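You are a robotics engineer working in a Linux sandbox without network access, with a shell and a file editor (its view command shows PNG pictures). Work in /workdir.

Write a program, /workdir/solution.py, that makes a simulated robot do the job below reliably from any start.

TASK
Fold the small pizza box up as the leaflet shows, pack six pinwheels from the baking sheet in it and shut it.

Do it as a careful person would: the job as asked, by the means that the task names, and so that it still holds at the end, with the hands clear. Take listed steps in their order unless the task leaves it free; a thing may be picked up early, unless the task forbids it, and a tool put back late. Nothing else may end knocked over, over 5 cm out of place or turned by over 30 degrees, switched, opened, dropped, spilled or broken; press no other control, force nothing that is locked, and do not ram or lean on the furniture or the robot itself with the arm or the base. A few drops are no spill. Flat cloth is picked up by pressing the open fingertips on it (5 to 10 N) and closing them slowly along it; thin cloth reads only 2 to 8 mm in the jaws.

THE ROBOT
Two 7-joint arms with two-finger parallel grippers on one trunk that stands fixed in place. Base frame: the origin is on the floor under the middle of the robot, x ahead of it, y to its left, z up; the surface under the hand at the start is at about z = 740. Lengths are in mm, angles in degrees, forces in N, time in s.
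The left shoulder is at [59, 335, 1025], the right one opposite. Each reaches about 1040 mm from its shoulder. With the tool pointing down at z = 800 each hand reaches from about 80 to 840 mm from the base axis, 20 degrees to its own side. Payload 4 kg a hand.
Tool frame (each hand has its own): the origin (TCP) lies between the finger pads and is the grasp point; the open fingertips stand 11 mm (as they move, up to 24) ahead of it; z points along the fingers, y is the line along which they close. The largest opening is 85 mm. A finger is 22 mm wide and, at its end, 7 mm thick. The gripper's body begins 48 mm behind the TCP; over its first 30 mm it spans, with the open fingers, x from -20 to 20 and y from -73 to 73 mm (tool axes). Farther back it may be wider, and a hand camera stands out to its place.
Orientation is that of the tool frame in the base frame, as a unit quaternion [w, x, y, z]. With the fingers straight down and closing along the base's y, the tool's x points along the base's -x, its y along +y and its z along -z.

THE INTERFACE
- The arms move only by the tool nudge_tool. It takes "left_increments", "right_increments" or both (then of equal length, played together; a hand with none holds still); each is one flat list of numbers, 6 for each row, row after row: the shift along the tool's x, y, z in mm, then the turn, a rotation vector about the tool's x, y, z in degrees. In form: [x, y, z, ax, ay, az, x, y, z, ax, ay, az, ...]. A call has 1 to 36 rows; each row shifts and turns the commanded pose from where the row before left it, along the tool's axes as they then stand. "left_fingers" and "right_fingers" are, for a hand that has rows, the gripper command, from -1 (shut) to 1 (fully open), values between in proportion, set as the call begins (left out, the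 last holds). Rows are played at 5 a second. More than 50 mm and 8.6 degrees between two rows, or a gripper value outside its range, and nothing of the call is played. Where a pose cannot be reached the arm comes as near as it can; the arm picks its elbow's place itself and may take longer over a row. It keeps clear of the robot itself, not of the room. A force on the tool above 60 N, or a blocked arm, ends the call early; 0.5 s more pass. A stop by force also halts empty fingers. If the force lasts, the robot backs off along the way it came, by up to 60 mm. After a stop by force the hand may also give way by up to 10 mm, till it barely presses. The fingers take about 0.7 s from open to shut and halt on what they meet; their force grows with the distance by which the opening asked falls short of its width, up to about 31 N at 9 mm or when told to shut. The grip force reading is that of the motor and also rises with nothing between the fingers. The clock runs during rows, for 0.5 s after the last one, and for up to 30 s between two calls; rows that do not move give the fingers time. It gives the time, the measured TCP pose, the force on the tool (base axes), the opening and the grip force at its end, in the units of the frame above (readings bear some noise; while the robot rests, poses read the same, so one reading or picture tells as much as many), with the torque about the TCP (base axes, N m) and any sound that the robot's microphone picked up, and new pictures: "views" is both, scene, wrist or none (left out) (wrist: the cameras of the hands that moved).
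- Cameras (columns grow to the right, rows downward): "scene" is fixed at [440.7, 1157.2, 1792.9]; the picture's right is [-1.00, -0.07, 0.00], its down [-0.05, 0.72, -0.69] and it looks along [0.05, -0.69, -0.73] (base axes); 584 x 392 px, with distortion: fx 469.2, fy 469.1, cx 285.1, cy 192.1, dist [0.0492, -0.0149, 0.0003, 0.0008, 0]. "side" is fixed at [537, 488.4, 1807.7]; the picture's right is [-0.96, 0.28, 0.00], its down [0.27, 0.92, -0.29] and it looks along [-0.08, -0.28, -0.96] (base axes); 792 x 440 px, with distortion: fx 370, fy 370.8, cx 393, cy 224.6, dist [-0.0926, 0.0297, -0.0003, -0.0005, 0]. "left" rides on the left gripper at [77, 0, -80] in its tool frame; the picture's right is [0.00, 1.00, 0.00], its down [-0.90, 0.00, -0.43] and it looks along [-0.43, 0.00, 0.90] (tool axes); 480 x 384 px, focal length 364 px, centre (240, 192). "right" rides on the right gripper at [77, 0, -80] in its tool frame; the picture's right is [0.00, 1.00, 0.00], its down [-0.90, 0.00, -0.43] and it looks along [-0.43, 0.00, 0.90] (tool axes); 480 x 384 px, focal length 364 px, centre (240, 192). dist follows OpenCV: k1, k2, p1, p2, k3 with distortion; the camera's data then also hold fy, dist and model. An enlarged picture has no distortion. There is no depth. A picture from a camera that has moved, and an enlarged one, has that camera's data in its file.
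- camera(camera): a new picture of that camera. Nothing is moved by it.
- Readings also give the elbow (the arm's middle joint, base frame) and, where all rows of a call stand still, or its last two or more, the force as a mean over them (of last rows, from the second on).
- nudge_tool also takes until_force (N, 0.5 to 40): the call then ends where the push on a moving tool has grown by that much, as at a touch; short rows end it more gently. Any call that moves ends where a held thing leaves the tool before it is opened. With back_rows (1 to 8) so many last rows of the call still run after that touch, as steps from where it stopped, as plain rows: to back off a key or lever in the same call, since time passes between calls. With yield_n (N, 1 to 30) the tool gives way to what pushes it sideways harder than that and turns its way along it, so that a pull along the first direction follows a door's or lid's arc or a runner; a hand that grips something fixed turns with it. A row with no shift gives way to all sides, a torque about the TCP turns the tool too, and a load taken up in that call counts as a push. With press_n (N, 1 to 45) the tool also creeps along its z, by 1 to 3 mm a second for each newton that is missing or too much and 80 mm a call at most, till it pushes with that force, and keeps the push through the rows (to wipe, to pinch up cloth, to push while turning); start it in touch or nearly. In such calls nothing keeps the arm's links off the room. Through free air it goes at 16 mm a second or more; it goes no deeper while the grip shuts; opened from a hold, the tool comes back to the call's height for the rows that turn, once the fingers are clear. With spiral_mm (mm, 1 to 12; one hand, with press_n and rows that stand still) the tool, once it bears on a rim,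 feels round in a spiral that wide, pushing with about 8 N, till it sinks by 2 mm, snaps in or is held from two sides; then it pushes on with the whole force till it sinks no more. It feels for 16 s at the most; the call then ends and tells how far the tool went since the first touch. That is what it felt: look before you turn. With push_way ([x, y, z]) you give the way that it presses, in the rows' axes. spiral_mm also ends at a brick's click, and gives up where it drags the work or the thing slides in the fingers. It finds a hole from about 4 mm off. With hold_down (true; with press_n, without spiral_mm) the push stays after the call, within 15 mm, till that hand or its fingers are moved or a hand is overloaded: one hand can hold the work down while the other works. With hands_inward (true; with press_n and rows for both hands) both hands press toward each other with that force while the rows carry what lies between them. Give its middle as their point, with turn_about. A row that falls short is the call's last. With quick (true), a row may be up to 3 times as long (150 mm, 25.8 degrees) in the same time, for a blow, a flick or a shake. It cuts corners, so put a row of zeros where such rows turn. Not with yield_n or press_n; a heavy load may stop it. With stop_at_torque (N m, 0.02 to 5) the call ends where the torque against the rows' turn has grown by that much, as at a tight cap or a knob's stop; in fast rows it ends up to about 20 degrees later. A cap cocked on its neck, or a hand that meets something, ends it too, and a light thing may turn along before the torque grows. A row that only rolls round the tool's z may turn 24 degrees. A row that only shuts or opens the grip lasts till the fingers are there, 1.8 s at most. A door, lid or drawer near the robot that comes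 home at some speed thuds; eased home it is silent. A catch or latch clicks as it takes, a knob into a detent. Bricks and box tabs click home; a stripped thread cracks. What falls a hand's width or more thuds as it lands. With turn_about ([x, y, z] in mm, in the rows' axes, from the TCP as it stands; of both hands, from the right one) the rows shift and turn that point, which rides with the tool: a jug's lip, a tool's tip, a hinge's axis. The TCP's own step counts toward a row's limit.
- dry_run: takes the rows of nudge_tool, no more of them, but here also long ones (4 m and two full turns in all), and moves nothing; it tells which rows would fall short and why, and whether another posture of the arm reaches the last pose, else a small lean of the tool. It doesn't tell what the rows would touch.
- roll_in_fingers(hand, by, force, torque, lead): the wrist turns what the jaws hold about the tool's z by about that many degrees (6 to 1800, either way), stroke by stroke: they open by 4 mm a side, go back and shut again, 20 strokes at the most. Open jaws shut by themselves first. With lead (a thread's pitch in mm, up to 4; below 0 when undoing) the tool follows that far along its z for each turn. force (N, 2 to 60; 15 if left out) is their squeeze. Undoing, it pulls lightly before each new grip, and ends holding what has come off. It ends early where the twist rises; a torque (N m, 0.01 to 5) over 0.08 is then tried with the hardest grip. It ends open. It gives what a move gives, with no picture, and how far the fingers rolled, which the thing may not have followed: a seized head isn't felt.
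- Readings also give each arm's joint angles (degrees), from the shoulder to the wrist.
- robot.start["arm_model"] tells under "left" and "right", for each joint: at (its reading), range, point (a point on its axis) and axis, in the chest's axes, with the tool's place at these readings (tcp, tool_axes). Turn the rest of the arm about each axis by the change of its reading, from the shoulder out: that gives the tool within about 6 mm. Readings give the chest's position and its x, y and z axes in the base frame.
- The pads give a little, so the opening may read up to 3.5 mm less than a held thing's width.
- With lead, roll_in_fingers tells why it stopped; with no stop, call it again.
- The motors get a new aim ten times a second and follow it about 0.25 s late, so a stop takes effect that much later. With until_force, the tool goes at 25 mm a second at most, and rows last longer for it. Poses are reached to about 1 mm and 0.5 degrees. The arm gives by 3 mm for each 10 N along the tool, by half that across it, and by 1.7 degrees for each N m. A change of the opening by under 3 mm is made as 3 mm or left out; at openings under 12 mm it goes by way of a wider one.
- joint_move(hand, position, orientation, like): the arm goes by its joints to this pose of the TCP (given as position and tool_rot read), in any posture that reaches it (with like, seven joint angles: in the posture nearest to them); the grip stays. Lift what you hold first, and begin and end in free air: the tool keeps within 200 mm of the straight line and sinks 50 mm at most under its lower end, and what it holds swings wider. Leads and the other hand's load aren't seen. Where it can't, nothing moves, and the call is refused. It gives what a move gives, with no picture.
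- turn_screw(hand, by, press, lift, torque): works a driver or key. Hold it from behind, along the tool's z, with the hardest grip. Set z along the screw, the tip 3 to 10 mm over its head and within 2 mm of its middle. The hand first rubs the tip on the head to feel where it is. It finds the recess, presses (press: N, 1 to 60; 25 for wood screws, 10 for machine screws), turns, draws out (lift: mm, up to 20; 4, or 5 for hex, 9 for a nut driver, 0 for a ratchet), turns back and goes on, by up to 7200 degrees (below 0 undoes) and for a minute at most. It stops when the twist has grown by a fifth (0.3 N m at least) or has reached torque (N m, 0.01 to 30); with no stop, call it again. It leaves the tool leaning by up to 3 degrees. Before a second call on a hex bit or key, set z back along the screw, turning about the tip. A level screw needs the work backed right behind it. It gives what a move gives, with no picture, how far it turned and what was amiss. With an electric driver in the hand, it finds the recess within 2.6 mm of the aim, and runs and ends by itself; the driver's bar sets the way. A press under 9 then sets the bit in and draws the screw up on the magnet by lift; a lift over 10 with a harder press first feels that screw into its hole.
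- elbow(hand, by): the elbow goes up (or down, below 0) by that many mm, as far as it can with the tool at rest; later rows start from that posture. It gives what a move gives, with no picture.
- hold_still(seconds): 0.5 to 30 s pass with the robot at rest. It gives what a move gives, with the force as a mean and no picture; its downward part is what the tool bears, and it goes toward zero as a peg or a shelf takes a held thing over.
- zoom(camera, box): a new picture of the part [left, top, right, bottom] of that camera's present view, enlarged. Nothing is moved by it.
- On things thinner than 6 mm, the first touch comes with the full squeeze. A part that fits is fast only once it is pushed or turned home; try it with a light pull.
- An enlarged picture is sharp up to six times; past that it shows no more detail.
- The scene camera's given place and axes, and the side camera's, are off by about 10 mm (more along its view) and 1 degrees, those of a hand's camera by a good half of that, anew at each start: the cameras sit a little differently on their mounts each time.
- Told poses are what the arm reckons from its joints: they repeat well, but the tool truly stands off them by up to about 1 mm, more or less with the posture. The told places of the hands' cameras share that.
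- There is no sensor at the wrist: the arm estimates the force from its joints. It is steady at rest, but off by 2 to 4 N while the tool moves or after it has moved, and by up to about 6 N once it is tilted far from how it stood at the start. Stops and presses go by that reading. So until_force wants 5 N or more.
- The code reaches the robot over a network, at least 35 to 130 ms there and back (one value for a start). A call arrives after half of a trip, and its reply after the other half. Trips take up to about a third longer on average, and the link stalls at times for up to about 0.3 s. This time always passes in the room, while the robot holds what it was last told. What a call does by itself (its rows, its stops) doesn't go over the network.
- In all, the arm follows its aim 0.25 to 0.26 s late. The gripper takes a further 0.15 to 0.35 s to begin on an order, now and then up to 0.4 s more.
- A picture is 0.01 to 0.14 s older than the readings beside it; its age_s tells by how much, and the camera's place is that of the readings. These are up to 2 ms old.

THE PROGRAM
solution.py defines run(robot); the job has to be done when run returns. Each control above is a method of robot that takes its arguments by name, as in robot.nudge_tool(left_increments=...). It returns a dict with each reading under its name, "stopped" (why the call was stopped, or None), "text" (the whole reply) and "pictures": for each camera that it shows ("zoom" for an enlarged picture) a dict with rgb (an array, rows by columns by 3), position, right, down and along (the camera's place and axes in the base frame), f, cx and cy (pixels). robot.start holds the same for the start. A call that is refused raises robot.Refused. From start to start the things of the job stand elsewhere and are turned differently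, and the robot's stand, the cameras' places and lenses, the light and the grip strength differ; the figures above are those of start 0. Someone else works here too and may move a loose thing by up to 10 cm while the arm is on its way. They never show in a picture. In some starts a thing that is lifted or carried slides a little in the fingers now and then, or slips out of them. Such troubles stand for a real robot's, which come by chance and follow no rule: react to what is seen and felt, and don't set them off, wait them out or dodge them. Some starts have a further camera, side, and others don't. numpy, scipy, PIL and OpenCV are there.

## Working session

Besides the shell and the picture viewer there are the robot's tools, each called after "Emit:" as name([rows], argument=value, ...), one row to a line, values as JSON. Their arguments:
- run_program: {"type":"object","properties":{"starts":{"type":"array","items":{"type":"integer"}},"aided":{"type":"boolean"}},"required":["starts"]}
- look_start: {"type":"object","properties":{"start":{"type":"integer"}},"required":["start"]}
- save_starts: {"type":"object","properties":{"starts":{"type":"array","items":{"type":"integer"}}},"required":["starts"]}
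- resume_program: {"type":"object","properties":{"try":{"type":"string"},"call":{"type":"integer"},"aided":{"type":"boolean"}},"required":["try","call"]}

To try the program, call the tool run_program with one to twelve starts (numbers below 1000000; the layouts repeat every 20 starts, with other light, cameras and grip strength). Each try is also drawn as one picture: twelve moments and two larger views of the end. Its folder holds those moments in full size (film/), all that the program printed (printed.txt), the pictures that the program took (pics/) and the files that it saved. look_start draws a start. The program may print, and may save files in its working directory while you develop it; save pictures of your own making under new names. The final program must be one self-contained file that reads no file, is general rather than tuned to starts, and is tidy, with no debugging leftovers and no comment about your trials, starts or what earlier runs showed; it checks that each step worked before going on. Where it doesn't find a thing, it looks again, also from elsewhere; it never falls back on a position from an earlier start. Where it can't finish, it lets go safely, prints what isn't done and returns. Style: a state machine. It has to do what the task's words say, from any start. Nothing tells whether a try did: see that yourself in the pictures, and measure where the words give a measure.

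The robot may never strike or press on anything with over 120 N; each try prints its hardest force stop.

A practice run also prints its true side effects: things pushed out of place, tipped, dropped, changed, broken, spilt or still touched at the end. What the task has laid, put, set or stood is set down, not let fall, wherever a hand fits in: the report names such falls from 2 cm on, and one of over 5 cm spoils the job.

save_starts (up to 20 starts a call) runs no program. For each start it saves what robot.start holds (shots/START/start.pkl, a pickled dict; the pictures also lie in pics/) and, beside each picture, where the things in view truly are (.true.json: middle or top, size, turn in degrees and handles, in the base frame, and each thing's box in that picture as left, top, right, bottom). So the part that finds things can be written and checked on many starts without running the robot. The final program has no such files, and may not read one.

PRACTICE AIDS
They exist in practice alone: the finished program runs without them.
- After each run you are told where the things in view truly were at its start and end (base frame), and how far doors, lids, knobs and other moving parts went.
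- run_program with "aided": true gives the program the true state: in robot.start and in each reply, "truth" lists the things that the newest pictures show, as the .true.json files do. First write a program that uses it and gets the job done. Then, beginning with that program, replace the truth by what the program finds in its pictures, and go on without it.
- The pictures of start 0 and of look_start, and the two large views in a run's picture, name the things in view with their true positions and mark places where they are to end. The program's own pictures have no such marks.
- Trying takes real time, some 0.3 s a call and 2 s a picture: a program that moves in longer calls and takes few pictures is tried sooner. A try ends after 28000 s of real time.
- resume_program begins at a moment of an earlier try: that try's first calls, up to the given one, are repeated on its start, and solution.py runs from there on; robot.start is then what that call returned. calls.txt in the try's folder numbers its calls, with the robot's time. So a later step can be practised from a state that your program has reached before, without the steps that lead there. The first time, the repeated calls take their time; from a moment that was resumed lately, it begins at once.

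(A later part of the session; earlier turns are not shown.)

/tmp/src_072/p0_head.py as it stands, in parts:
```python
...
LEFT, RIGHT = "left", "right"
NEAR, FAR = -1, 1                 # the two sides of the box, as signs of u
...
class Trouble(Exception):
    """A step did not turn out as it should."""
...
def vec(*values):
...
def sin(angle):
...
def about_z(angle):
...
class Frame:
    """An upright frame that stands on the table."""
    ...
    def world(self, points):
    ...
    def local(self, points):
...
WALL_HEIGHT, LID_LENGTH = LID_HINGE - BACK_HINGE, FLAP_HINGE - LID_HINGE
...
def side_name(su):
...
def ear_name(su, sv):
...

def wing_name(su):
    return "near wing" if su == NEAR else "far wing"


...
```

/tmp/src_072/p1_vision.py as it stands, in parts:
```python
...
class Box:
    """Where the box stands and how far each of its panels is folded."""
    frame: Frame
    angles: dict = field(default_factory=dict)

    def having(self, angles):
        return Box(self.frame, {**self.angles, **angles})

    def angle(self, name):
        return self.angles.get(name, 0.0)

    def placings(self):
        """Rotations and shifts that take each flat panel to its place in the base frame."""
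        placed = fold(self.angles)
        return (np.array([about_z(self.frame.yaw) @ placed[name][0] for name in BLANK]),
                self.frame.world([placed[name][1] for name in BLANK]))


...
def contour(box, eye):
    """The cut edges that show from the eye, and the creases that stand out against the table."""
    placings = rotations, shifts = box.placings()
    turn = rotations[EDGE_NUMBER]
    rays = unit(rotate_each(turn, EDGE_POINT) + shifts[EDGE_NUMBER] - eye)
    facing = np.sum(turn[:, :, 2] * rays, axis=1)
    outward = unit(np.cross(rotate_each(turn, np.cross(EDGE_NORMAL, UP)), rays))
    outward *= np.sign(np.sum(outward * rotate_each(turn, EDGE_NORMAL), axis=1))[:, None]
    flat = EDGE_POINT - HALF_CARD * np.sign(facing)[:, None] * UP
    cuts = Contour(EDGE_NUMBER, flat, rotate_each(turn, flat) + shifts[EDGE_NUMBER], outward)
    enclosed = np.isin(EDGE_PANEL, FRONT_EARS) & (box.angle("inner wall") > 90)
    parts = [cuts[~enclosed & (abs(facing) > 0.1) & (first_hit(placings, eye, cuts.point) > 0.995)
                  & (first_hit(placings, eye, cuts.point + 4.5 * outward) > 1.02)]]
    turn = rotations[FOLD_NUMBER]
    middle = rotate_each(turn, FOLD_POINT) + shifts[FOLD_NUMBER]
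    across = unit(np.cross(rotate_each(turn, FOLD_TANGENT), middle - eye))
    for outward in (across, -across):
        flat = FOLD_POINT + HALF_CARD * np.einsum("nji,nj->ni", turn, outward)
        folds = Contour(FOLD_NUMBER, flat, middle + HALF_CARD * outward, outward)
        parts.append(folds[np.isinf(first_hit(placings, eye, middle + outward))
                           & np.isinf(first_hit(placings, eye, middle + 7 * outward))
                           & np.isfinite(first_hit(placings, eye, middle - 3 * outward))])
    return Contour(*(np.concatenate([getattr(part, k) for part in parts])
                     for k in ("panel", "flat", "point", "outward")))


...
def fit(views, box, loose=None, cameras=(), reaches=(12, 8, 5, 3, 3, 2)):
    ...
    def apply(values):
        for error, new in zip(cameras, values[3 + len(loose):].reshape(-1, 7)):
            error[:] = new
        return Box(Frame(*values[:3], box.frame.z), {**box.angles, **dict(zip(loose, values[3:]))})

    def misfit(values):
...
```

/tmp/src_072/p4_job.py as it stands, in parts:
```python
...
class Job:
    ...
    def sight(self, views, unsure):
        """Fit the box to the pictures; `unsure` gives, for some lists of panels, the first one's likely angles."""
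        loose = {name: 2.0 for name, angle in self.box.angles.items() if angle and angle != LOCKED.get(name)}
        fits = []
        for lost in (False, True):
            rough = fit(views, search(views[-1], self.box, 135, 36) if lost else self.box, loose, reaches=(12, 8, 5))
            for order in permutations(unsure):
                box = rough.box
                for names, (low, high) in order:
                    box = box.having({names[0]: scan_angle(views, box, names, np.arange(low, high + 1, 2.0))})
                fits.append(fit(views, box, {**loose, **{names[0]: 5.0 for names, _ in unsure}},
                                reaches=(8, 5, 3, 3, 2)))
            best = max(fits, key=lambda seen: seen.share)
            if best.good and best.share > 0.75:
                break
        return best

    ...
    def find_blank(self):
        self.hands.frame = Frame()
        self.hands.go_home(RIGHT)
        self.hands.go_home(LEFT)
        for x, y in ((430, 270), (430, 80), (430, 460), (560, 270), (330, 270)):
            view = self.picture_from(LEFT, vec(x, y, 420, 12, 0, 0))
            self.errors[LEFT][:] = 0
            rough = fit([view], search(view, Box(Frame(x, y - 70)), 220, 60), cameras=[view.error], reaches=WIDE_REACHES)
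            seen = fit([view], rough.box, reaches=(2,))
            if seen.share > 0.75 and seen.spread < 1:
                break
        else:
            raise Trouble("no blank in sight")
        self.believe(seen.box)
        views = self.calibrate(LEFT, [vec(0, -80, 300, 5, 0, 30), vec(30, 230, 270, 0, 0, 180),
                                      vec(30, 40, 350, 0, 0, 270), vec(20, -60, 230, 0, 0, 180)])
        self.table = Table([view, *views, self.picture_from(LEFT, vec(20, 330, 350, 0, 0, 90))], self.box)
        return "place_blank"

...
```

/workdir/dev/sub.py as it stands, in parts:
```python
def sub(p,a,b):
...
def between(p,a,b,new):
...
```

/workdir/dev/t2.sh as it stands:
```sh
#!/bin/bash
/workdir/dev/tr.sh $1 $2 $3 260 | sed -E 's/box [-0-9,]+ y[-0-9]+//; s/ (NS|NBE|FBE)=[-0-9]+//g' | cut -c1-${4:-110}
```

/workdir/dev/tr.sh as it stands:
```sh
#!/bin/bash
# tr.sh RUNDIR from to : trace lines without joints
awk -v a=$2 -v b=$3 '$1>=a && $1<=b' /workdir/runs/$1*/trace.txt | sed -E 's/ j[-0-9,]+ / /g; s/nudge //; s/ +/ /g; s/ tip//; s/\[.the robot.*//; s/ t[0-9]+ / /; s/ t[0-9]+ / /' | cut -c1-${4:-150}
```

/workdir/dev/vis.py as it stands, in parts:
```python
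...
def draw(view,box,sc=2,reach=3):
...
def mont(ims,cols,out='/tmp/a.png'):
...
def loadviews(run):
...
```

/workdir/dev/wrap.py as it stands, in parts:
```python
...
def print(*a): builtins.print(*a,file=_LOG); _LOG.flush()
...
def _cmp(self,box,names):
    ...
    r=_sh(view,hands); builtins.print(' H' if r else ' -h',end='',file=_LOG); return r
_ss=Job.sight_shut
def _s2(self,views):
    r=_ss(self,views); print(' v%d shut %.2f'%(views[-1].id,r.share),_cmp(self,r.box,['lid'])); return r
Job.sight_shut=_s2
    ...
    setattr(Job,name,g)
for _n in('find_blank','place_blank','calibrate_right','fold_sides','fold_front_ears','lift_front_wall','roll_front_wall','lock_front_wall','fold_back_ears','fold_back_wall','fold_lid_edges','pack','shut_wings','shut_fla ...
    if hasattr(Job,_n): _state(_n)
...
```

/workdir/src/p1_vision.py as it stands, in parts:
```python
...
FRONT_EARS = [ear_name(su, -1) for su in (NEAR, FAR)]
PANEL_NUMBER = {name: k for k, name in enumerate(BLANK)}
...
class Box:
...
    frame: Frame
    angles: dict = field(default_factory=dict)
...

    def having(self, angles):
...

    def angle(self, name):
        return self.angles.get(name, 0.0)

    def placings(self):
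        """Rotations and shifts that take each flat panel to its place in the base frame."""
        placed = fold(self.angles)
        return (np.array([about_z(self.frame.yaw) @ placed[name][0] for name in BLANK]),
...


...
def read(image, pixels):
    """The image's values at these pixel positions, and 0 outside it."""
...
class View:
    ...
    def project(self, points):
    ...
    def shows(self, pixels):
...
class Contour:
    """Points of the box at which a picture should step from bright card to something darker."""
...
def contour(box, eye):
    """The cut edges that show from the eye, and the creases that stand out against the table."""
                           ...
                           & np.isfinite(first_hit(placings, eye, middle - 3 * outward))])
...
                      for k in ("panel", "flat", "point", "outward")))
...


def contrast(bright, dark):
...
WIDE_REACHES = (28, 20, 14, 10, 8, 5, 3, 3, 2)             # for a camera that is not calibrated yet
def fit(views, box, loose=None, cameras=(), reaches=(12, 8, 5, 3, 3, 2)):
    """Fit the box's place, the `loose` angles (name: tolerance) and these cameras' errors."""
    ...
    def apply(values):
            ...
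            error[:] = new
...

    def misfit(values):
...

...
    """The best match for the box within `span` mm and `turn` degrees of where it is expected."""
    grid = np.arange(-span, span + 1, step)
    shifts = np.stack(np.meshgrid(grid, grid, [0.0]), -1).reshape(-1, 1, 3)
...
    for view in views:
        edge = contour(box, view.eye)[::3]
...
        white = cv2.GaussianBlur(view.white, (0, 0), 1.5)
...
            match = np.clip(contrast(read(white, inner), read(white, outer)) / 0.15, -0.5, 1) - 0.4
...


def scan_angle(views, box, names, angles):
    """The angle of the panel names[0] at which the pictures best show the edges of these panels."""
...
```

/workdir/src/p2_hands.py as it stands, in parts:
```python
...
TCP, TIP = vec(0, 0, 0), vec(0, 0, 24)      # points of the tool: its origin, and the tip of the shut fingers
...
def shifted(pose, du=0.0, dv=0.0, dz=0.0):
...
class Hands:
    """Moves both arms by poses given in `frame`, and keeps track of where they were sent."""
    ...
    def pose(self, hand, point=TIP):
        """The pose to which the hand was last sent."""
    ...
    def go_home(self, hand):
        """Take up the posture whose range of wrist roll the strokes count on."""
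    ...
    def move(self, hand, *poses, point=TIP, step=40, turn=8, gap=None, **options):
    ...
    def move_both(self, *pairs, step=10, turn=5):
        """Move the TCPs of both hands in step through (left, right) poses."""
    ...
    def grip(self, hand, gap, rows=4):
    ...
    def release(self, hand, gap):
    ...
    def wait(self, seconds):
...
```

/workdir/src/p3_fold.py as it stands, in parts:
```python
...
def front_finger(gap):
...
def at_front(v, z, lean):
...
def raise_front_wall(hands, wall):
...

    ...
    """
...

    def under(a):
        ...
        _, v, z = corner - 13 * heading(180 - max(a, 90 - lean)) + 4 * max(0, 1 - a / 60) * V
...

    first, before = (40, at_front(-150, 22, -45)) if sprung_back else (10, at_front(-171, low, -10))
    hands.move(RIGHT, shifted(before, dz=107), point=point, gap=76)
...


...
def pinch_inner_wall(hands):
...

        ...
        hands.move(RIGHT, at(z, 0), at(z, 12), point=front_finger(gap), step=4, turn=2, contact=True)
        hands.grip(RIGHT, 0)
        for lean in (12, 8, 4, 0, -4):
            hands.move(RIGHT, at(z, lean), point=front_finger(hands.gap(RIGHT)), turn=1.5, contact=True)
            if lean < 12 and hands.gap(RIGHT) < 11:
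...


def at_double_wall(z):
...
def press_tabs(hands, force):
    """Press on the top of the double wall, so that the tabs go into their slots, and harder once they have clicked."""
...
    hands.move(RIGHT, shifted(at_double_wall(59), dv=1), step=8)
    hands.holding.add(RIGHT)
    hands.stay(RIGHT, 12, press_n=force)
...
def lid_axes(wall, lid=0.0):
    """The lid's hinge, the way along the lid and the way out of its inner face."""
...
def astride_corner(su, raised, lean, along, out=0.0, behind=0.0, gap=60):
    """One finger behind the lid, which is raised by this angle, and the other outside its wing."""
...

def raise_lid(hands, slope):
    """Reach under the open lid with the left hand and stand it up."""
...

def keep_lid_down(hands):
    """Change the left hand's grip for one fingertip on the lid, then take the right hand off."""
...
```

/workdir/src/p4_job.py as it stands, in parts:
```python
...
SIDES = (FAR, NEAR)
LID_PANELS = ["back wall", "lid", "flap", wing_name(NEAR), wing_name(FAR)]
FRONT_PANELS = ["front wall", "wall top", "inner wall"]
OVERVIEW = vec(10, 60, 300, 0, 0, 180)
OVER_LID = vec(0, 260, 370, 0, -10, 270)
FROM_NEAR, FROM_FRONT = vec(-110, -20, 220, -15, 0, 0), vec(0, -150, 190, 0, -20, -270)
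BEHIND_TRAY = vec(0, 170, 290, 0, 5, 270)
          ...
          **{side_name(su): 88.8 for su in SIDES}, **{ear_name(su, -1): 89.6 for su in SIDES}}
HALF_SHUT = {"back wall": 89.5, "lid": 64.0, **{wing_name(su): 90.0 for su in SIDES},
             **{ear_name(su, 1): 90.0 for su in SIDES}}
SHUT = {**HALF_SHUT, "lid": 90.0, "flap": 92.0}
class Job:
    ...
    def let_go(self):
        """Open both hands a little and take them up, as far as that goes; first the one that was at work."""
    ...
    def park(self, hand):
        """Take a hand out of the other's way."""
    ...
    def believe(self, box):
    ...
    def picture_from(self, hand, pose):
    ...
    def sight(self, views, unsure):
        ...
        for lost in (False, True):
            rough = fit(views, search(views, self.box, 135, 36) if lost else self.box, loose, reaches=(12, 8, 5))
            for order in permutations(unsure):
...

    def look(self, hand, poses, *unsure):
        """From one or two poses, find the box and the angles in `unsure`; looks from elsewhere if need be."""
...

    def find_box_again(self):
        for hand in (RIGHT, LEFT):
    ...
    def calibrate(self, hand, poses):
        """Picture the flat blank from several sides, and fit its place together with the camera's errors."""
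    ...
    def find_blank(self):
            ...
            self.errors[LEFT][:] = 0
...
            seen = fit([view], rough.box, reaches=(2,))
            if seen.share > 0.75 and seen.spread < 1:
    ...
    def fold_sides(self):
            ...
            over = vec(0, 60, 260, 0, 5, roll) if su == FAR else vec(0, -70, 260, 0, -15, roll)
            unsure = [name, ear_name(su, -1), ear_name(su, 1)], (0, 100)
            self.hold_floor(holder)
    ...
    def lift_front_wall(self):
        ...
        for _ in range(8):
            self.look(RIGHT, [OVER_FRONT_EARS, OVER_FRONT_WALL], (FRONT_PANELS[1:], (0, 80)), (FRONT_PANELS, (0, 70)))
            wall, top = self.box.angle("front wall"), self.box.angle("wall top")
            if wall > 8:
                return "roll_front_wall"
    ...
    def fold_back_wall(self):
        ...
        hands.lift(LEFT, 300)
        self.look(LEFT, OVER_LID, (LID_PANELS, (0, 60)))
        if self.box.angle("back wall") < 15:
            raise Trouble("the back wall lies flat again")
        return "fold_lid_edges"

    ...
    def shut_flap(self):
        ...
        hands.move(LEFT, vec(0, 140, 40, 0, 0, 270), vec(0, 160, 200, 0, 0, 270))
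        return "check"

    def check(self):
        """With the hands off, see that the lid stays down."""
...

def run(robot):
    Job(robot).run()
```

```bash
cd /workdir && python3 - <<'E'
exec(open('dev/sub.py').read())
sub('src/p3_fold.py','''    point, sprung_back = front_finger(76), wall > 35
''','''    point, sprung_back, low = front_finger(76), wall > 35, np.clip(WALL_HEIGHT * sin(wall) - 9, 3, 6)
''')
sub('src/p3_fold.py','return at_front(v, max(3, z), -lean)','return at_front(v, max(low, z), -lean)')
sub('src/p3_fold.py','(10, at_front(-171, 3, -10))','(10, at_front(-171, low, -10))')
sub('src/p3_fold.py','''    hands.grip(RIGHT, 0)
    hands.move(RIGHT, shifted(at_double_wall(59), dv=1), step=8)
''','''    hands.release(RIGHT, 0)
    hands.move(RIGHT, shifted(at_double_wall(59), dv=1), step=8)
''')
# doubtful panels, search in several views
sub('src/p1_vision.py','''    """Where the box stands and how far each of its panels is folded."""
    frame: Frame
    angles: dict = field(default_factory=dict)

    def having(self, angles):
        return Box(self.frame, {**self.angles, **angles})
''','''    """Where the box stands and how far each of its panels is folded; `doubtful` panels are not sought in pictures."""
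    frame: Frame
    angles: dict = field(default_factory=dict)
    doubtful: tuple = ()

    def having(self, angles):
        return replace(self, angles={**self.angles, **angles})
''')
sub('src/p1_vision.py','''    return Contour(*(np.concatenate([getattr(part, k) for part in parts])
                     for k in ("panel", "flat", "point", "outward")))
''','''    whole = Contour(*(np.concatenate([getattr(part, k) for part in parts])
                      for k in ("panel", "flat", "point", "outward")))
    return whole[~np.isin(whole.panel, [PANEL_NUMBER[name] for name in box.doubtful])]
''')
sub('src/p1_vision.py','''        return Box(Frame(*values[:3], box.frame.z), {**box.angles, **dict(zip(loose, values[3:]))})
''','''        return replace(box, frame=Frame(*values[:3])).having(dict(zip(loose, values[3:])))
''')
between('src/p1_vision.py','def search(','def scan_angle','''def search(views, box, span, turn, step=9.0):
    """The best match for the box within `span` mm and `turn` degrees of where it is expected."""
    grid = np.arange(-span, span + 1, step)
    shifts = np.stack(np.meshgrid(grid, grid, [0.0]), -1).reshape(-1, 1, 3)
    frames = [replace(box.frame, yaw=box.frame.yaw + a) for a in np.arange(-turn, turn + 1, step / 3)]
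    scores = np.zeros((len(frames), len(shifts)))
    for view in views:
        edge = contour(box, view.eye)[::3]
        points, outward = box.frame.local(edge.point), 0.8 * step * edge.outward @ about_z(box.frame.yaw)
        white = cv2.GaussianBlur(view.white, (0, 0), 1.5)
        for score, frame in zip(scores, frames):
            inner, outer = (view.project(frame.world(points + d * outward) + shifts) for d in (-1, 1))
            match = np.clip(contrast(read(white, inner), read(white, outer)) / 0.15, -0.5, 1) - 0.4
            score += np.sum(match * (view.shows(inner) & view.shows(outer)), axis=1)
    best, shift = np.unravel_index(scores.argmax(), scores.shape)
    dx, dy, _ = shifts[shift, 0]
    return replace(box, frame=Frame(box.frame.x + dx, box.frame.y + dy, frames[best].yaw))


''')
sub('src/p4_job.py','search(views[-1], self.box, 135, 36)','search(views, self.box, 135, 36)')
sub('src/p4_job.py','''            rough = fit([view], search(view, Box(Frame(x, y - 70)), 220, 60), cameras=[view.error], reaches=WIDE_REACHES)
''','''            guess = search([view], Box(Frame(x, y - 70)), 220, 60)
            rough = fit([view], guess, cameras=[view.error], reaches=WIDE_REACHES)
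''')
E
grep -n "frame.z\|\.z\b" src/*.py; sed -n '/^class Job/,/def calibrate(/p' src/p4_job.py | head -70; python3 dev/build.py tries=2 stop=pack resume=72:39:276,72:37:275
```

```text
src/p0_head.py:76:        return np.asarray(points, float) @ about_z(self.yaw).T + vec(self.x, self.y, self.z)
src/p0_head.py:79:        return (np.asarray(points, float) - vec(self.x, self.y, self.z)) @ about_z(self.yaw)
class Job:
    """A state machine.  Each state does a step, checks it and names the next state.

    A state that raises Trouble is entered again after the hands have let go;
    it measures what is done already and does only the rest.
    """

    TRIES = 4
    AFTER_TROUBLE = {"roll_front_wall": "lift_front_wall"}

    def __init__(self, robot):
        self.hands = Hands(robot)
        self.errors, self.tints = {LEFT: np.zeros(7), RIGHT: np.zeros(7)}, {}
        self.box = Box(Frame(430, 200))
        self.table, self.sheet, self.filled = None, None, []

    def run(self, state="find_blank"):
        entries, troubled = Counter(), False
        while state != "done" and entries[state] < self.TRIES:
            entries[state] += 1
            try:
                if troubled and state != "find_blank":
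                    self.find_box_again()
                state, troubled = getattr(self, state)(), False
            except Trouble as trouble:
                print(f"{state}: {trouble}")
                state, troubled = self.AFTER_TROUBLE.get(state, state), True
                self.let_go()
        if state == "done":
            print("The box is folded, packed with six pinwheels and shut.")
        else:
            self.let_go()
            print(f"Not done: {state.replace('_', ' ')} and the steps after it.")

    def let_go(self):
        """Open both hands a little and take them up, as far as that goes; first the one that was at work."""
        for hand in sorted((LEFT, RIGHT), key=lambda hand: hand != self.hands.moved_last):
            try:
                if hand not in self.hands.holding:
                    self.hands.release(hand, min(WIDE, self.hands.gap(hand) + 20))
                self.hands.lift(hand, 320)
            except Trouble as trouble:
                print(f"letting go: {trouble}")

    def park(self, hand):
        """Take a hand out of the other's way."""
        self.hands.lift(hand, 130)
        roll = self.hands.pose(hand)[5]
        self.hands.move(hand, vec(0, 300, 330, 5, 10, roll) if hand == LEFT else vec(-20, -330, 260, 0, -10, roll))

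    # looking

    def believe(self, box):
        self.box, self.hands.frame = box, box.frame

    def picture(self, hand):
        self.hands.stay(hand, 1)
        shot = self.hands.call("camera", camera=hand)["pictures"][hand]
        return View(shot, self.errors[hand], self.hands.balls(), self.tints.get(hand))

    def picture_from(self, hand, pose):
        self.hands.lift(hand, 130)
        self.hands.move(hand, pose, gap=WIDE)
        return self.picture(hand)

    def sight(self, views, unsure):
        """Fit the box to the pictures; `unsure` gives, for some lists of panels, the first one's likely angles."""
        loose = {name: 2.0 for name, angle in self.box.angles.items() if angle and angle != LOCKED.get(name)}
        fits = []
        for lost in (False, True):
```

Emit:
resume_program(try="072_start39", call=276, aided=true)

```text
start 39: the program ran to its end; ended at 671 s after 52 calls; force stops 0; side effects: none; picture: runs/078_start39/film.png
truly, at the start (base frame, mm): small pizza box middle [440.0, 217.0, 741.0], turned -1.0 degrees; pinwheel middle [506.0, -181.0, 755.0], turned 138.0 degrees; small pizza box inside top [440.0, 219.0, 743.0], turned -1.0 degrees; pinwheel middle [501.0, -103.0, 755.0], turned -165.0 degrees; pinwheel middle [341.0, -113.0, 755.0], turned -169.0 degrees; pinwheel middle [421.0, -108.0, 755.0], turned 84.0 degrees; pinwheel middle [426.0, -186.0, 755.0], turned -82.0 degrees; pinwheel middle [346.0, -191.0, 755.0], turned 73.0 degrees; baking sheet middle [423.0, -147.0, 744.0], turned 94.0 degrees; pizza box leaflet middle [739.0, 168.0, 873.0], turned -87.0 degrees; small pizza box right side middle [561.0, 215.0, 741.0], turned to 0.0 degrees (shut 90.0, open 0.0); small pizza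 box right front ear middle [558.0, 88.0, 741.0], turned to -0.0 degrees (shut 90.0, open 0.0); small pizza box front wall middle [437.0, 91.0, 741.0], turned to -0.0 degrees (shut 90.0, open 0.0); small pizza box wall top middle [437.0, 63.0, 741.0], turned to -0.0 degrees (shut 90.0, open 0.0); small pizza box inner wall middle [436.0, 36.0, 741.0], turned to 0.0 degrees (shut 90.0, open 0.0); small pizza box right back ear middle [563.0, 341.0, 741.0], turned to 0.0 degrees (shut 90.0, open 0.0)
truly, at the end (base frame, mm): small pizza box middle [436.0, 124.0, 741.0], turned -1.0 degrees; pinwheel middle [506.0, -181.0, 755.0], turned 138.0 degrees; small pizza box inside top [436.0, 126.0, 743.0], turned -1.0 degrees; pinwheel middle [501.0, -103.0, 755.0], turned -165.0 degrees; pinwheel middle [341.0, -113.0, 755.0], turned -169.0 degrees; pinwheel middle [421.0, -108.0, 755.0], turned 84.0 degrees; pinwheel middle [426.0, -186.0, 755.0], turned -82.0 degrees; pinwheel middle [346.0, -191.0, 755.0], turned 73.0 degrees; small pizza box wall top middle [434.0, 25.0, 791.0], turned to 86.0 degrees (shut 90.0, open 0.0); small pizza box inner wall middle [434.0, 29.0, 767.0], turned to 93.1 degrees (shut 90.0, open 0.0); small pizza box front wall middle [434.0, 22.0, 766.0], turned to 89.4 degrees (shut 90.0, open 0.0); small pizza box right front ear middle [502.0, 24.0, 766.0], turned to 89.6 degrees (shut 90.0, open 0.0); small pizza box left front ear middle [367.0, 27.0, 766.0], turned to 89.6 degrees (shut 90.0, open 0.0); small pizza box right side middle [533.0, 122.0, 766.0], turned to 89.3 degrees (shut 90.0, open 0.0); small pizza box left side middle [339.0, 126.0, 766.0], turned to 89.3 degrees (shut 90.0, open 0.0); baking sheet middle [423.0, -147.0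, 744.0], turned 94.0 degrees
truly, parts that move: small pizza box right side turns from 90 (shut) to 0 (open) degrees: 0 at the start, 0 to 139.8 on the way, 89.3 at the end; small pizza box right front ear turns from 90 (shut) to 0 (open) degrees: -0 at the start, -11 to 135.7 on the way, 89.6 at the end; small pizza box front wall turns from 90 (shut) to 0 (open) degrees: -0 at the start, -0 to 90.6 on the way, 89.4 at the end; small pizza box wall top turns from 90 (shut) to 0 (open) degrees: -0 at the start, -0 to 98.9 on the way, 86 at the end; small pizza box inner wall turns from 90 (shut) to 0 (open) degrees: 0 at the start, -0.5 to 119.2 on the way, 93.1 at the end; small pizza box right back ear turns from 90 (shut) to 0 (open) degrees: 0 at the start, -11 to 151.5 on the way, 88 at the end; small pizza box back wall turns from 90 (shut) to 0 (open) degrees: -0 at the start, -0 to 85.8 on the way, 85.8 at the end; small pizza box left side turns from 90 (shut) to 0 (open) degrees: 0 at the start, 0 to 142.5 on the way, 89.3 at the end
```

```bash
cd /workdir && cat runs/078_start39/log.txt; dev/t2.sh 078_start39 284 335 170 | sed -E 's/ (NFE|FFE|FS|IW|WT)=[0-9]+//g; s/ FW=90//' | grep -v "g85\|camer" | cut -c1-90
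```

```text
== fold_lid_edges call 276 t0 real888
 v0 c283 l 0.88 0.42 436.6 122.6 -0.7 d(2 -1 0) FW=3/?
  stop 290 stopped in row 10 (left hand): the held thing left the tool; the commanded pose is now the measured one
 v1 c296 l 0.87 0.44 437.1 122.9 -0.9 d(1 -1 0) FW=67/?
 v2 c299 l 0.87 0.44 437.3 122.2 -1.0 d(1 -2 0) NW=3/?
 v3 c312 l 0.82 0.48 437.3 122.2 -0.9 d(1 -2 0) NW=70/?
 v4 c315 l 0.84 0.48 437.3 122.2 -0.9 d(1 -2 0) FLA=-2/?
 v5 c326 l 0.80 0.55 437.3 122.4 -0.8 d(1 -2 0) FLA=69/?
== pack call 328 t671 real1135
The box is folded, packed with six pinwheels and shut.
end call 328 t671 real1135
284 l 120.4 365.2 141.8 F 1 -3 2 g70.5 f0 e1  
285 l 116.1 281.4 98.2 F 1 -1 1 g70.5 f0 e2  
286 l 116.1 281.7 97.8 F 1 0 1 g6.0 f0 e1  
287 l 86.0 244.2 143.0 F 2 0 2 g7.2 f3 e2  FW=104 LID=3 
288 l 81.5 246.1 140.5 F 2 2 3 g7.2 f4 e2  FW=119 LID=2 
289 hold_  FW=119 
290 l 95.5 245.1 141.7 F -1 -3 1 g5.5 f2 e43  FW=82 ['stopped in row 10 (left hand): the h
291 l 100.1 267.1 113.8 F 0 -2 1 g5.5 f0 e1  FW=68 
292 l 100.1 267.0 114.2 F 0 -2 1 g22.5 f0 e0  FW=68 
293 l 116.9 301.3 300.0 F 1 -1 2 g22.5 f0 e0  
294 l 1.4 259.8 370.2 F 1 -1 0 g84.8 f0 e1  
295 l 1.3 259.6 370.2 F 1 -0 0 g84.8 f0 e1  
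297 l 1.1 259.6 370.5 F 1 -0 0 g84.8 f0 e1  
298 l 1.2 259.5 370.4 F 1 -0 0 g84.8 f0 e1  
300 l -118.0 360.3 263.7 F 0 -1 2 g70.0 f0 e2  
301 l -119.1 359.7 150.8 F -1 -2 2 g70.0 f0 e1  
302 l -114.5 277.8 104.3 F 1 -2 2 g70.0 f0 e1  
303 l -114.6 277.9 104.4 F 1 -2 2 g5.5 f0 e1  
304 l -84.4 239.0 148.0 F -2 -0 1 g3.2 f13 e2  NW=111 LID=4 
305 l -79.3 241.1 146.5 F -2 1 5 g3.5 f13 e2  NW=126 LID=5 
306 hold_  NW=126 LID=5 
307 l -100.8 262.9 120.7 F 0 -1 4 g2.8 f13 e2  NW=70 LID=-5 
308 l -100.9 262.8 120.8 F 0 -2 4 g22.0 f0 e2  NW=70 LID=-3 
309 l -115.9 296.9 300.0 F -1 -2 2 g22.0 f0 e1  
310 l 1.1 260.4 369.9 F -1 -0 1 g84.8 f0 e1  
311 l 1.0 260.2 369.8 F -1 -0 1 g84.8 f0 e1  
313 l 1.3 260.1 369.8 F -1 -0 1 g84.8 f0 e1  
314 l 1.3 260.1 369.8 F -1 -0 1 g84.8 f0 e1  
316 l 0.8 374.4 168.4 F -1 -3 2 g70.0 f0 e2  
317 l 0.6 325.3 128.7 F 1 -2 2 g70.0 f0 e1  LID=-2 
318 l 0.8 325.5 128.9 F 1 -2 2 g6.8 f0 e1  LID=-2 
319 l 1.1 316.4 108.9 F 0 7 2 g2.8 f14 e4  FLA=118 FW=68 
320 hold_  FLA=118 FW=68 
321 l 1.3 312.2 127.2 F 0 -1 1 g3.2 f14 e1  FLA=70 
322 l 1.0 312.4 126.7 F 0 -2 1 g22.0 f0 e1  FLA=68 
323 l -0.2 303.3 228.6 F 1 -0 1 g22.0 f0 e0  FLA=68 
327 r -0.4 -96.7 23.5 F -1 1 3 g36.5 f0 e1  FW=89 
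328 r 0.0 -96.4 130.1 F -2 1 -1 g36.5 f0 e1  FW=89 
```

```bash
cd /workdir && python3 - <<'E'
exec(open('dev/sub.py').read())
between('src/p4_job.py','class Job:','    def let_go','''# After trouble in a state: the state to go on with, and the panels that may have been left at any angle.
RECOVERY = {
    "fold_sides": ("fold_sides", [name for su in SIDES for name in side_panels(su)]),
    "fold_front_ears": ("fold_front_ears", FRONT_EARS),
    "lift_front_wall": ("lift_front_wall", FRONT_PANELS),
    "roll_front_wall": ("lift_front_wall", FRONT_PANELS),
    "lock_front_wall": ("lift_front_wall", FRONT_PANELS),
    "fold_back_ears": ("fold_back_ears", [ear_name(su, 1) for su in SIDES]),
    "fold_back_wall": ("fold_back_wall", LID_PANELS),
    "fold_lid_edges": ("fold_lid_edges", LID_PANELS[2:]),
    "shut_wings": ("inspect_lid", LID_PANELS),
    "shut_flap": ("inspect_lid", LID_PANELS),
    "inspect_lid": ("inspect_lid", LID_PANELS),
}


class Job:
    """A state machine.  Each state does a step, checks it and names the next state.

    After Trouble the hands let go and the box is sought again; each state
    measures what is done already and does only the rest.
    """

    TRIES = 4

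    def __init__(self, robot):
        self.hands = Hands(robot)
        self.errors, self.tints = {LEFT: np.zeros(7), RIGHT: np.zeros(7)}, {}
        self.box = Box(Frame(430, 200))
        self.table, self.sheet, self.filled = None, None, []

    def run(self, state="find_blank"):
        entries, doubtful = Counter(), None
        while state != "done" and entries[state] < self.TRIES:
            entries[state] += 1
            try:
                if doubtful is not None and state != "find_blank":
                    self.find_box_again(doubtful)
                state, doubtful = getattr(self, state)(), None
            except Trouble as trouble:
                print(f"{state}: {trouble}")
                state, doubtful = RECOVERY.get(state, (state, []))
                self.let_go()
        if state == "done":
            print("The box is folded, packed with six pinwheels and shut.")
        else:
            self.let_go()
            print(f"Not done: {state.replace('_', ' ')} and the steps after it.")

''')
between('src/p4_job.py','    def find_box_again','    def calibrate(','''    def find_box_again(self, doubtful):
        for hand in (RIGHT, LEFT):
            with suppress(Trouble):
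                self.hands.go_home(hand)
        self.box = replace(self.box, doubtful=doubtful)
        self.look(LEFT, WHOLE_BOX)
        self.box = replace(self.box, doubtful=())

''')
sub('src/p4_job.py','''OVER_LID = vec(''','''WHOLE_BOX = [vec(0, 100, 370, 0, 0, 270), vec(0, 300, 370, 0, 0, 270)]
OVER_LID = vec(''')
sub('src/p4_job.py','unsure = [name, ear_name(su, -1), ear_name(su, 1)], (0, 100)','unsure = side_panels(su), (0, 100)')
sub('src/p0_head.py','''def wing_name(su):''','''def side_panels(su):
    return [side_name(su), ear_name(su, -1), ear_name(su, 1)]


def wing_name(su):''')
sub('src/p4_job.py','''(FRONT_PANELS[1:], (0, 80)), (FRONT_PANELS, (0, 70)))
            wall, top = self.box.angle("front wall"), self.box.angle("wall top")
''','''(FRONT_PANELS[1:], (0, 80)), (FRONT_PANELS, (0, 90)))
            wall, top = self.box.angle("front wall"), self.box.angle("wall top")
            if wall > 80:
                return "lock_front_wall"
''')
sub('src/p4_job.py','''    def check(self):''','''    def inspect_lid(self):
        return "done"

    def check(self):''')
E
cat > dev/exp.py <<'E'
_sf=Job.shut_flap
def _shut_flap(self):
    if not getattr(self,'once',0):
        self.once=1; raise Trouble('test')
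    return _sf(self)
Job.shut_flap=_shut_flap
def _insp(self):
    self.hands.wait(20)
    self.park(LEFT)
    for p in (FROM_NEAR+vec(-20,40,80,0,0,0),FROM_FRONT+vec(0,0,80,0,0,0)): self.picture_from(RIGHT,p)
    return 'done'
Job.inspect_lid=_insp
E
sed -i "s/'shut_flap','check')/'shut_flap','inspect_lid','check')/" dev/wrap.py
python3 dev/build.py exp tries=2 resume=72:39:276,72:37:275
```

```text
(no output)
```

Emit:
resume_program(try="072_start37", call=275, aided=true)

```text
start 37: the program ran to its end; ended at 1010 s after 275 calls; force stops 0; side effects: none; picture: runs/079_start37/film.png
truly, at the start (base frame, mm): small pizza box middle [401.0, 255.0, 741.0], turned 2.0 degrees; pinwheel middle [447.0, -149.0, 755.0], turned 122.0 degrees; small pizza box inside top [401.0, 256.0, 743.0], turned 2.0 degrees; pinwheel middle [307.0, -38.0, 755.0], turned 175.0 degrees; pinwheel middle [369.0, -132.0, 755.0], turned -98.0 degrees; pinwheel middle [464.0, -73.0, 755.0], turned 179.0 degrees; pinwheel middle [291.0, -114.0, 755.0], turned 57.0 degrees; pinwheel middle [386.0, -55.0, 755.0], turned 68.0 degrees; small pizza box right side middle [522.0, 258.0, 741.0], turned to 0.0 degrees (shut 90.0, open 0.0); small pizza box right front ear middle [526.0, 131.0, 741.0], turned to -0.0 degrees (shut 90.0, open 0.0); pizza box leaflet middle [712.0, 305.0, 873.0], turned -101.0 degrees; small pizza box front wall middle [405.0, 128.0, 741.0], turned to -0.0 degrees (shut 90.0, open 0.0); small pizza box wall top middle [406.0, 100.0, 741.0], turned to -0.0 degrees (shut 90.0, open 0.0); small pizza box right back ear middle [518.0, 384.0, 741.0], turned to 0.0 degrees (shut 90.0, open 0.0); small pizza box inner wall middle [407.0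, 73.0, 741.0], turned to 0.0 degrees (shut 90.0, open 0.0); small pizza box back wall middle [397.0, 381.0, 741.0], turned to -0.0 degrees (shut 90.0, open 0.0)
truly, at the end (base frame, mm): small pizza box middle [391.0, 127.0, 741.0], turned 3.0 degrees; pinwheel middle [442.0, 169.0, 754.0], turned 68.0 degrees; small pizza box inside top [391.0, 129.0, 743.0], turned 3.0 degrees; pinwheel middle [387.0, 166.0, 754.0], turned 175.0 degrees; pinwheel middle [331.0, 163.0, 754.0], turned 179.0 degrees; pinwheel middle [444.0, 100.0, 754.0], turned 56.0 degrees; pinwheel middle [390.0, 98.0, 754.0], turned -99.0 degrees; pinwheel middle [335.0, 94.0, 754.0], turned 122.0 degrees; small pizza box lid flap middle [395.0, 41.0, 864.0], turned to 66.8 degrees (shut 90.0, open 0.0); small pizza box wall top middle [396.0, 28.0, 791.0], turned to 87.0 degrees (shut 90.0, open 0.0); small pizza box lid middle [390.0, 142.0, 834.0], turned to 64.0 degrees (shut 90.0, open 0.0); small pizza box front wall middle [396.0, 25.0, 766.0], turned to 89.4 degrees (shut 90.0, open 0.0); small pizza box inner wall middle [396.0, 32.0, 767.0], turned to 92.2 degrees (shut 90.0, open 0.0); small pizza box left front ear middle [328.0, 25.0, 766.0], turned to 89.6 degrees (shut 90.0, open 0.0); small pizza box right front ear middle [463.0, 32.0, 766.0], turned to 89.6 degrees (shut 90.0, open 0.0); small pizza box left lid wing middle [298.0, 126.0, 818.0], turned to 87.2 degrees (shut 90.0, open 0.0)
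truly, parts that move: small pizza box right side turns from 90 (shut) to 0 (open) degrees: 0 at the start, 0 to 142.8 on the way, 89.2 at the end; small pizza box right front ear turns from 90 (shut) to 0 (open) degrees: -0 at the start, -18.6 to 134.4 on the way, 89.6 at the end; small pizza box front wall turns from 90 (shut) to 0 (open) degrees: -0 at the start, -0.1 to 90.6 on the way, 89.4 at the end; small pizza box wall top turns from 90 (shut) to 0 (open) degrees: -0 at the start, -0 to 99 on the way, 87 at the end; small pizza box right back ear turns from 90 (shut) to 0 (open) degrees: 0 at the start, -18.6 to 149.5 on the way, 89.6 at the end; small pizza box inner wall turns from 90 (shut) to 0 (open) degrees: 0 at the start, -0.4 to 112.7 on the way, 92.2 at the end; small pizza box back wall turns from 90 (shut) to 0 (open) degrees: -0 at the start, -0 to 89.5 on the way, 89.5 at the end; small pizza box left front ear turns from 90 (shut) to 0 (open) degrees: -0 at the start, -17.1 to 135.3 on the way, 89.6 at the end
```

```bash
cd /workdir && grep -v "^ pw\|^ H" runs/079_start37/log.txt | cut -c1-150; n=$(grep "== shut_flap" runs/079_start37/log.txt | awk '{print $4}'); dev/t2.sh 079_start37 $n 900 200 | sed -E 's/ (NFE|FFE|FS|IW|WT)=[0-9]+//g; s/ FW=90//' | cut -c1-120
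```

```text
== fold_lid_edges call 275 t0 real765
 v0 c282 l 0.92 0.37 391.5 136.3 3.2 d(1 -1 0) FW=2/?
  stop 289 stopped in row 13 (left hand): the held thing left the tool; the commanded pose is now the measured one
 v1 c295 l 0.91 0.41 391.0 136.3 3.3 d(0 -1 0) FW=66/?
 v2 c298 l 0.91 0.41 390.9 136.3 3.3 d(-0 -1 0) NW=1/?
 v3 c311 l 0.87 0.45 391.3 136.3 3.2 d(0 -1 0) NW=71/?
 v4 c314 l 0.86 0.45 391.4 136.3 3.3 d(0 -1 0) FLA=-1/?
 v5 c325 l 0.86 0.51 391.4 136.7 3.4 d(0 -0 0) FLA=68/?
== pack call 327 t676 real983
 v6 c331 l 0.87 0.34 391.3 136.2 3.2 d(0 -1 0)
== shut_wings call 506 t874 real1199
 v43 c510 l 0.84 0.49 390.9 136.7 3.3 d(-0 -0 0) BW=29/?
 v44 c524 r 0.96 0.38 392.2 126.6 2.5 d(1 -0 -1) LID=63/64 NW=88/87 FW=88/87
== shut_flap call 524 t916 real1264
shut_flap: test
 v46 c536 l 0.77 2.49 397.4 114.6 7.2 d(6 -12 4)
 v48 c542 l 0.89 0.93 391.4 129.4 3.1 d(0 2 0)
== inspect_lid call 542 t974 real1321
The box is folded, packed with six pinwheels and shut.
end call 550 t1010 real1348
524 camer  LID=64 FW=87 FLA=67 BW=89 NW=87 
525 r 1.4 -139.7 189.8 F -1 -1 1 g85.2 f0 e0  LID=64 FW=87 FLA=67 BW=89 NW=87 
526 r 1.4 -139.2 320.7 F -2 -3 -3 g85.2 f0 e1  LID=64 FW=87 BW=89 FLA=67 NW=87 
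527 l 38.4 45.2 85.9 F -2 -0 3 g19.9 f0 e1  LID=64 FW=87 BW=90 FLA=67 NW=87 
528 l 38.0 46.0 320.3 F -1 1 1 g19.9 f0 e1  FLA=67 LID=64 FW=87 NW=87 FW=89 
529 joint r 68.0 -459.7 296.3 F -2 1 1 g85.2 f0 e319  LID=64 FLA=67 FW=87 NW=87 BW=90 
530 joint l 89.8 39.6 316.6 F 0 1 1 g19.9 f0 e49  LID=64 FW=87 FLA=67 NW=87 BW=90 
531 l 0.4 99.8 370.4 F -0 0 1 g85.2 f0 e1  LID=64 FLA=67 FW=87 NW=87 BW=90 
532 l 0.4 99.9 370.2 F -0 0 1 g85.2 f0 e1  LID=64 FLA=67 FW=87 NW=87 BW=90 
533 camer  LID=64 FLA=67 FW=87 NW=87 BW=90 
534 l -0.2 301.0 371.0 F 0 1 1 g85.2 f0 e1  LID=64 BW=90 FLA=67 FW=87 
535 l -0.5 300.2 371.2 F 0 2 1 g85.2 f0 e1  LID=64 BW=90 FLA=67 FW=87 
536 camer  LID=64 BW=90 FLA=67 FW=87 
537 l -39.9 71.0 399.9 F -1 -0 2 g85.2 f0 e1  LID=64 FLA=67 NW=87 FW=87 BW=90 
538 l -39.4 70.1 399.9 F 0 -1 2 g85.2 f0 e1  LID=64 FLA=67 NW=87 FW=87 BW=90 
539 camer  LID=64 FLA=67 NW=87 FW=87 BW=90 
540 l -39.6 270.4 400.8 F 0 -1 -0 g85.2 f0 e1  LID=64 FLA=67 BW=90 NW=87 
541 l -39.9 270.0 400.7 F 0 -1 0 g85.2 f0 e1  LID=64 FLA=67 BW=90 NW=87 
542 camer  LID=64 FLA=67 BW=90 NW=87 
543 hold_  LID=64 FLA=67 BW=90 NW=87 
544 l -0.3 301.0 330.4 F -0 0 2 g85.2 f0 e1  BW=90 LID=64 FW=87 NW=87 FLA=67 
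545 r -130.5 19.0 299.9 F -1 -2 1 g85.2 f0 e1  NW=87 FLA=67 LID=64 FW=87 
546 r -130.6 18.9 299.7 F -1 -2 1 g85.2 f0 e1  NW=87 FLA=67 LID=64 FW=87 
547 camer  NW=87 FLA=67 LID=64 FW=87 
548 r -0.9 -150.9 269.8 F -2 -4 2 g85.2 f0 e1  FLA=67 LID=64 FW=89 NW=87 
549 r -0.8 -150.8 269.9 F -2 -4 2 g85.2 f0 e1  FLA=67 LID=64 FW=89 NW=87 
550 camer  FLA=67 LID=64 FW=89 NW=87 
```

```bash
cd /workdir && python3 - <<'E'
exec(open('dev/sub.py').read())
between('src/p3_fold.py','def raise_lid','def keep_lid_down','''def raise_lid(hands, raised):
    """Reach behind the open lid with the left hand and stand it up; gives the angle at which it then stands."""
    def at(a, *place):
        return astride_corner(FAR, a, (8 * min(a - 30, 70) / 70, np.clip(81.6 - 0.72 * a, 8, 55)), *place)

    start, standing = at(raised, 250, 30, 32), max(94, round(raised) + 4)
    hands.move(LEFT, vec(100, 330, 300, 0, 20, 200), vec(*start[:2], max(260, start[2]), *start[3:]), start,
               point=TCP, gap=60)
    hands.move(LEFT, at(raised, 158, 30, 32), point=TCP, step=20)
    hands.move(LEFT, *[at(a, 158, 22) for a in [*np.arange(raised + 1, standing, 4), standing]], point=TCP, step=15)
    return standing


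def guide_wings(hands, standing):
    """With a hand on each corner of the standing lid, press the wings in and lead them inside the sides."""
    def both(raised, out=0.0):
        k = np.clip((raised - 102) / 40, 0, 1)
        return (astride_corner(FAR, raised, (8, 8 - 8 * k), 158 - 30 * k, out),
                astride_corner(NEAR, raised, (-8, -14 - 10 * k), 158 - 30 * k, out))

    hands.move(RIGHT, vec(-150, 60, 330, -8, -14, -55), astride_corner(NEAR, standing, (-8, -14), 250, 27, 12),
               point=TCP, gap=60)
    hands.move(RIGHT, astride_corner(NEAR, standing, (-8, -14), 158, 27, 12), point=TCP, step=20)
    hands.move_both(both(standing, 22), both(standing), step=5)
    hands.move_both(*map(both, [*range(standing + 2, 150, 3), 150]), both(150, 12))


''')
open('src/p3_fold.py','a').write('''

def reopen_lid(hands, lid):
    """Put the shut fingers under the flap of the half-shut lid and swing it up."""
    def at(a, along=190):
        hinge, length, face = lid_axes(90, a)
        return vec(*(hinge + along * length + 48 * face), 0, -a, 0)

    hands.move(RIGHT, shifted(at(lid + 2, 260), dz=100), at(lid + 2, 260), gap=0)
    hands.move(RIGHT, *map(at, np.arange(lid + 2, 0, -6)), step=12)
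    hands.move(RIGHT, shifted(hands.pose(RIGHT), 0, -60, 60))
''')
s=open('src/p4_job.py').read()
i=s.index('    def inspect_lid'); j=s.index('\n\ndef run(robot)')
s=s[:i]+'''    def inspect_lid(self):
        """With the hands off, see how the lid stands."""
        self.park(LEFT)
        self.hands.wait(5)
        for shift in ((0, 0, 0), (-20, -30, 40)):
            seen = self.sight_lid([self.picture_from(RIGHT, shifted(pose, *shift)) for pose in (FROM_NEAR, OVER_FRONT)])
            if seen.share > 0.5:
                break
        else:
            raise Trouble("the lid could not be made out")
        self.believe(seen.box)
        lid = self.box.angle("lid")
        if lid >= 87:
            self.park(RIGHT)
            return "done"
        if lid >= 71:
            return "shut_flap"
        if lid >= 45:
            reopen_lid(self.hands, lid)
            return "inspect_lid"
        return "shut_wings"
'''+s[j:]
s=s.replace('''    def look(self, hand''','''    def sight_lid(self, views):
        """Fit the box to the pictures, with its lid anywhere from open to shut."""
        fits = []
        for angles, low, high in [(SHUT, 80, 92), (HALF_SHUT, 40, 86),
                                  *[({**OPEN, "back wall": wall}, 0, 60) for wall in range(30, 91, 15)]]:
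            box = self.box.having(angles)
            box = fit(views, replace(box, doubtful=LID_PANELS), reaches=(12, 8, 5)).box
            box = replace(box, doubtful=())
            box = box.having({"lid": scan_angle(views, box, LID_PANELS[1:], np.arange(low, high + 1, 2.0))})
            fits.append(fit(views, box, dict.fromkeys(LID_PANELS, 3.0), reaches=(8, 5, 3, 2)))
        return max(fits, key=lambda seen: seen.share)

    def look(self, hand''')
s=s.replace('return "check"','return "inspect_lid"')
s=s.replace('''FROM_NEAR, FROM_FRONT = vec(-110, -20, 220, -15, 0, 0), vec(0, -150, 190, 0, -20, -270)''','''FROM_NEAR, FROM_FRONT = vec(-130, 20, 290, -15, 0, 0), vec(0, -150, 190, 0, -20, -270)
OVER_FRONT = vec(0, -150, 270, 0, -20, -270)''')
s=s.replace('''HALF_SHUT = {"back wall": 89.5, "lid": 64.0, **{wing_name(su): 90.0 for su in SIDES},''','''OPEN = dict.fromkeys(LID_PANELS[2:], 68.0)
HALF_SHUT = {"back wall": 89.5, "lid": 64.0, "flap": 68.0, **{wing_name(su): 90.0 for su in SIDES},''')
s=s.replace('''        self.look(LEFT, OVER_LID, (LID_PANELS, (0, 60)))
        raise_lid(hands, self.box.angle("back wall") + self.box.angle("lid"))
        guide_wings(hands)
''','''        self.look(LEFT, OVER_LID, (LID_PANELS, (0, 90)))
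        guide_wings(hands, raise_lid(hands, self.box.angle("back wall") + 0.8 * self.box.angle("lid")))
''')
open('src/p4_job.py','w').write(s)
w=open('dev/wrap.py').read().replace('Job.sight_shut','Job.sight_lid').replace("_cmp(self,r.box,['lid'])","_cmp(self,r.box,['lid','back wall'])"); open('dev/wrap.py','w').write(w)
E
cat > /tmp/a.py <<'E'
import sys
exec(open('dev/vis.py').read())
for _p in ('p1b_table','p1c_food','p2_hands','p3_fold','p4_job'): exec(open(f'/workdir/src/{_p}.py').read())
for run in sys.argv[1:]:
    R=loadviews(run)[-2:]; J=Job.__new__(Job); J.box=R[0]['B']
    t=time.time(); s=J.sight_lid([r['view'] for r in R]); T=R[-1]['T']
    print(run,'%.2f'%s.share,{k:round(s.box.angle(k)) for k in LID_PANELS},{k:round(T[k]['now']) for k in LID_PANELS if k in T},'%.1fs'%(time.time()-t))
E
python3 /tmp/a.py 79:37 72:21 72:30 72:34 72:36 72:38 72:39 71:3 71:11
```

```text
79:37 0.93 {'back wall': 89, 'lid': 64, 'flap': 66, 'near wing': 87, 'far wing': 91} {'lid': 64, 'flap': 67, 'near wing': 87} 5.0s
72:21 0.67 {'back wall': 91, 'lid': 88, 'flap': 62, 'near wing': 90, 'far wing': 90} {'lid': 92, 'flap': 88} 4.8s
72:30 0.65 {'back wall': 92, 'lid': 86, 'flap': 61, 'near wing': 90, 'far wing': 90} {'lid': 92, 'flap': 88, 'near wing': 88} 4.7s
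72:34 0.71 {'back wall': 90, 'lid': 89, 'flap': 60, 'near wing': 90, 'far wing': 90} {'lid': 92, 'flap': 88, 'far wing': 88} 4.8s
72:36 0.70 {'back wall': 90, 'lid': 88, 'flap': 61, 'near wing': 90, 'far wing': 90} {'lid': 92, 'flap': 89} 4.9s
72:38 0.71 {'back wall': 90, 'lid': 88, 'flap': 61, 'near wing': 90, 'far wing': 90} {'lid': 91, 'flap': 89, 'far wing': 88} 4.6s
72:39 0.63 {'back wall': 91, 'lid': 88, 'flap': 61, 'near wing': 90, 'far wing': 90} {'lid': 91, 'flap': 89} 4.9s
71:3 0.66 {'back wall': 90, 'lid': 88, 'flap': 60, 'near wing': 90, 'far wing': 90} {'lid': 92, 'flap': 89} 4.9s
71:11 0.74 {'back wall': 91, 'lid': 88, 'flap': 61, 'near wing': 90, 'far wing': 90} {'lid': 91, 'flap': 89, 'near wing': 88} 4.7s
```

```bash
cd /workdir && sed -i 's/\[(SHUT, 80, 92), (HALF_SHUT, 40, 86),/[(SHUT, 76, 92), (HALF_SHUT, 40, 76),/' src/p4_job.py && cat >> /tmp/a.py <<'E'
    if run in('72:30','72:39'): ims=globals().get('ims',[])+[draw(r['view'],s.box,1) for r in R]
mont(ims,2)
E
python3 /tmp/a.py 79:37 72:21 72:30 72:34 72:36 72:38 72:39 71:3 71:11
```

```text
79:37 0.93 {'back wall': 89, 'lid': 64, 'flap': 66, 'near wing': 87, 'far wing': 91} {'lid': 64, 'flap': 67, 'near wing': 87} 4.8s
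72:21 0.65 {'back wall': 91, 'lid': 25, 'flap': 68, 'near wing': 70, 'far wing': 68} {'lid': 92, 'flap': 88} 4.9s
72:30 0.62 {'back wall': 91, 'lid': 90, 'flap': 92, 'near wing': 90, 'far wing': 90} {'lid': 92, 'flap': 88, 'near wing': 88} 5.1s
72:34 0.69 {'back wall': 90, 'lid': 90, 'flap': 92, 'near wing': 90, 'far wing': 90} {'lid': 92, 'flap': 88, 'far wing': 88} 5.0s
72:36 0.67 {'back wall': 90, 'lid': 90, 'flap': 92, 'near wing': 90, 'far wing': 90} {'lid': 92, 'flap': 89} 4.9s
72:38 0.70 {'back wall': 90, 'lid': 90, 'flap': 92, 'near wing': 90, 'far wing': 90} {'lid': 91, 'flap': 89, 'far wing': 88} 4.8s
72:39 0.59 {'back wall': 91, 'lid': 90, 'flap': 92, 'near wing': 90, 'far wing': 90} {'lid': 91, 'flap': 89} 4.9s
71:3 0.63 {'back wall': 90, 'lid': 90, 'flap': 92, 'near wing': 90, 'far wing': 90} {'lid': 92, 'flap': 89} 4.9s
71:11 0.74 {'back wall': 90, 'lid': 90, 'flap': 92, 'near wing': 90, 'far wing': 90} {'lid': 91, 'flap': 89, 'near wing': 88} 4.7s
```

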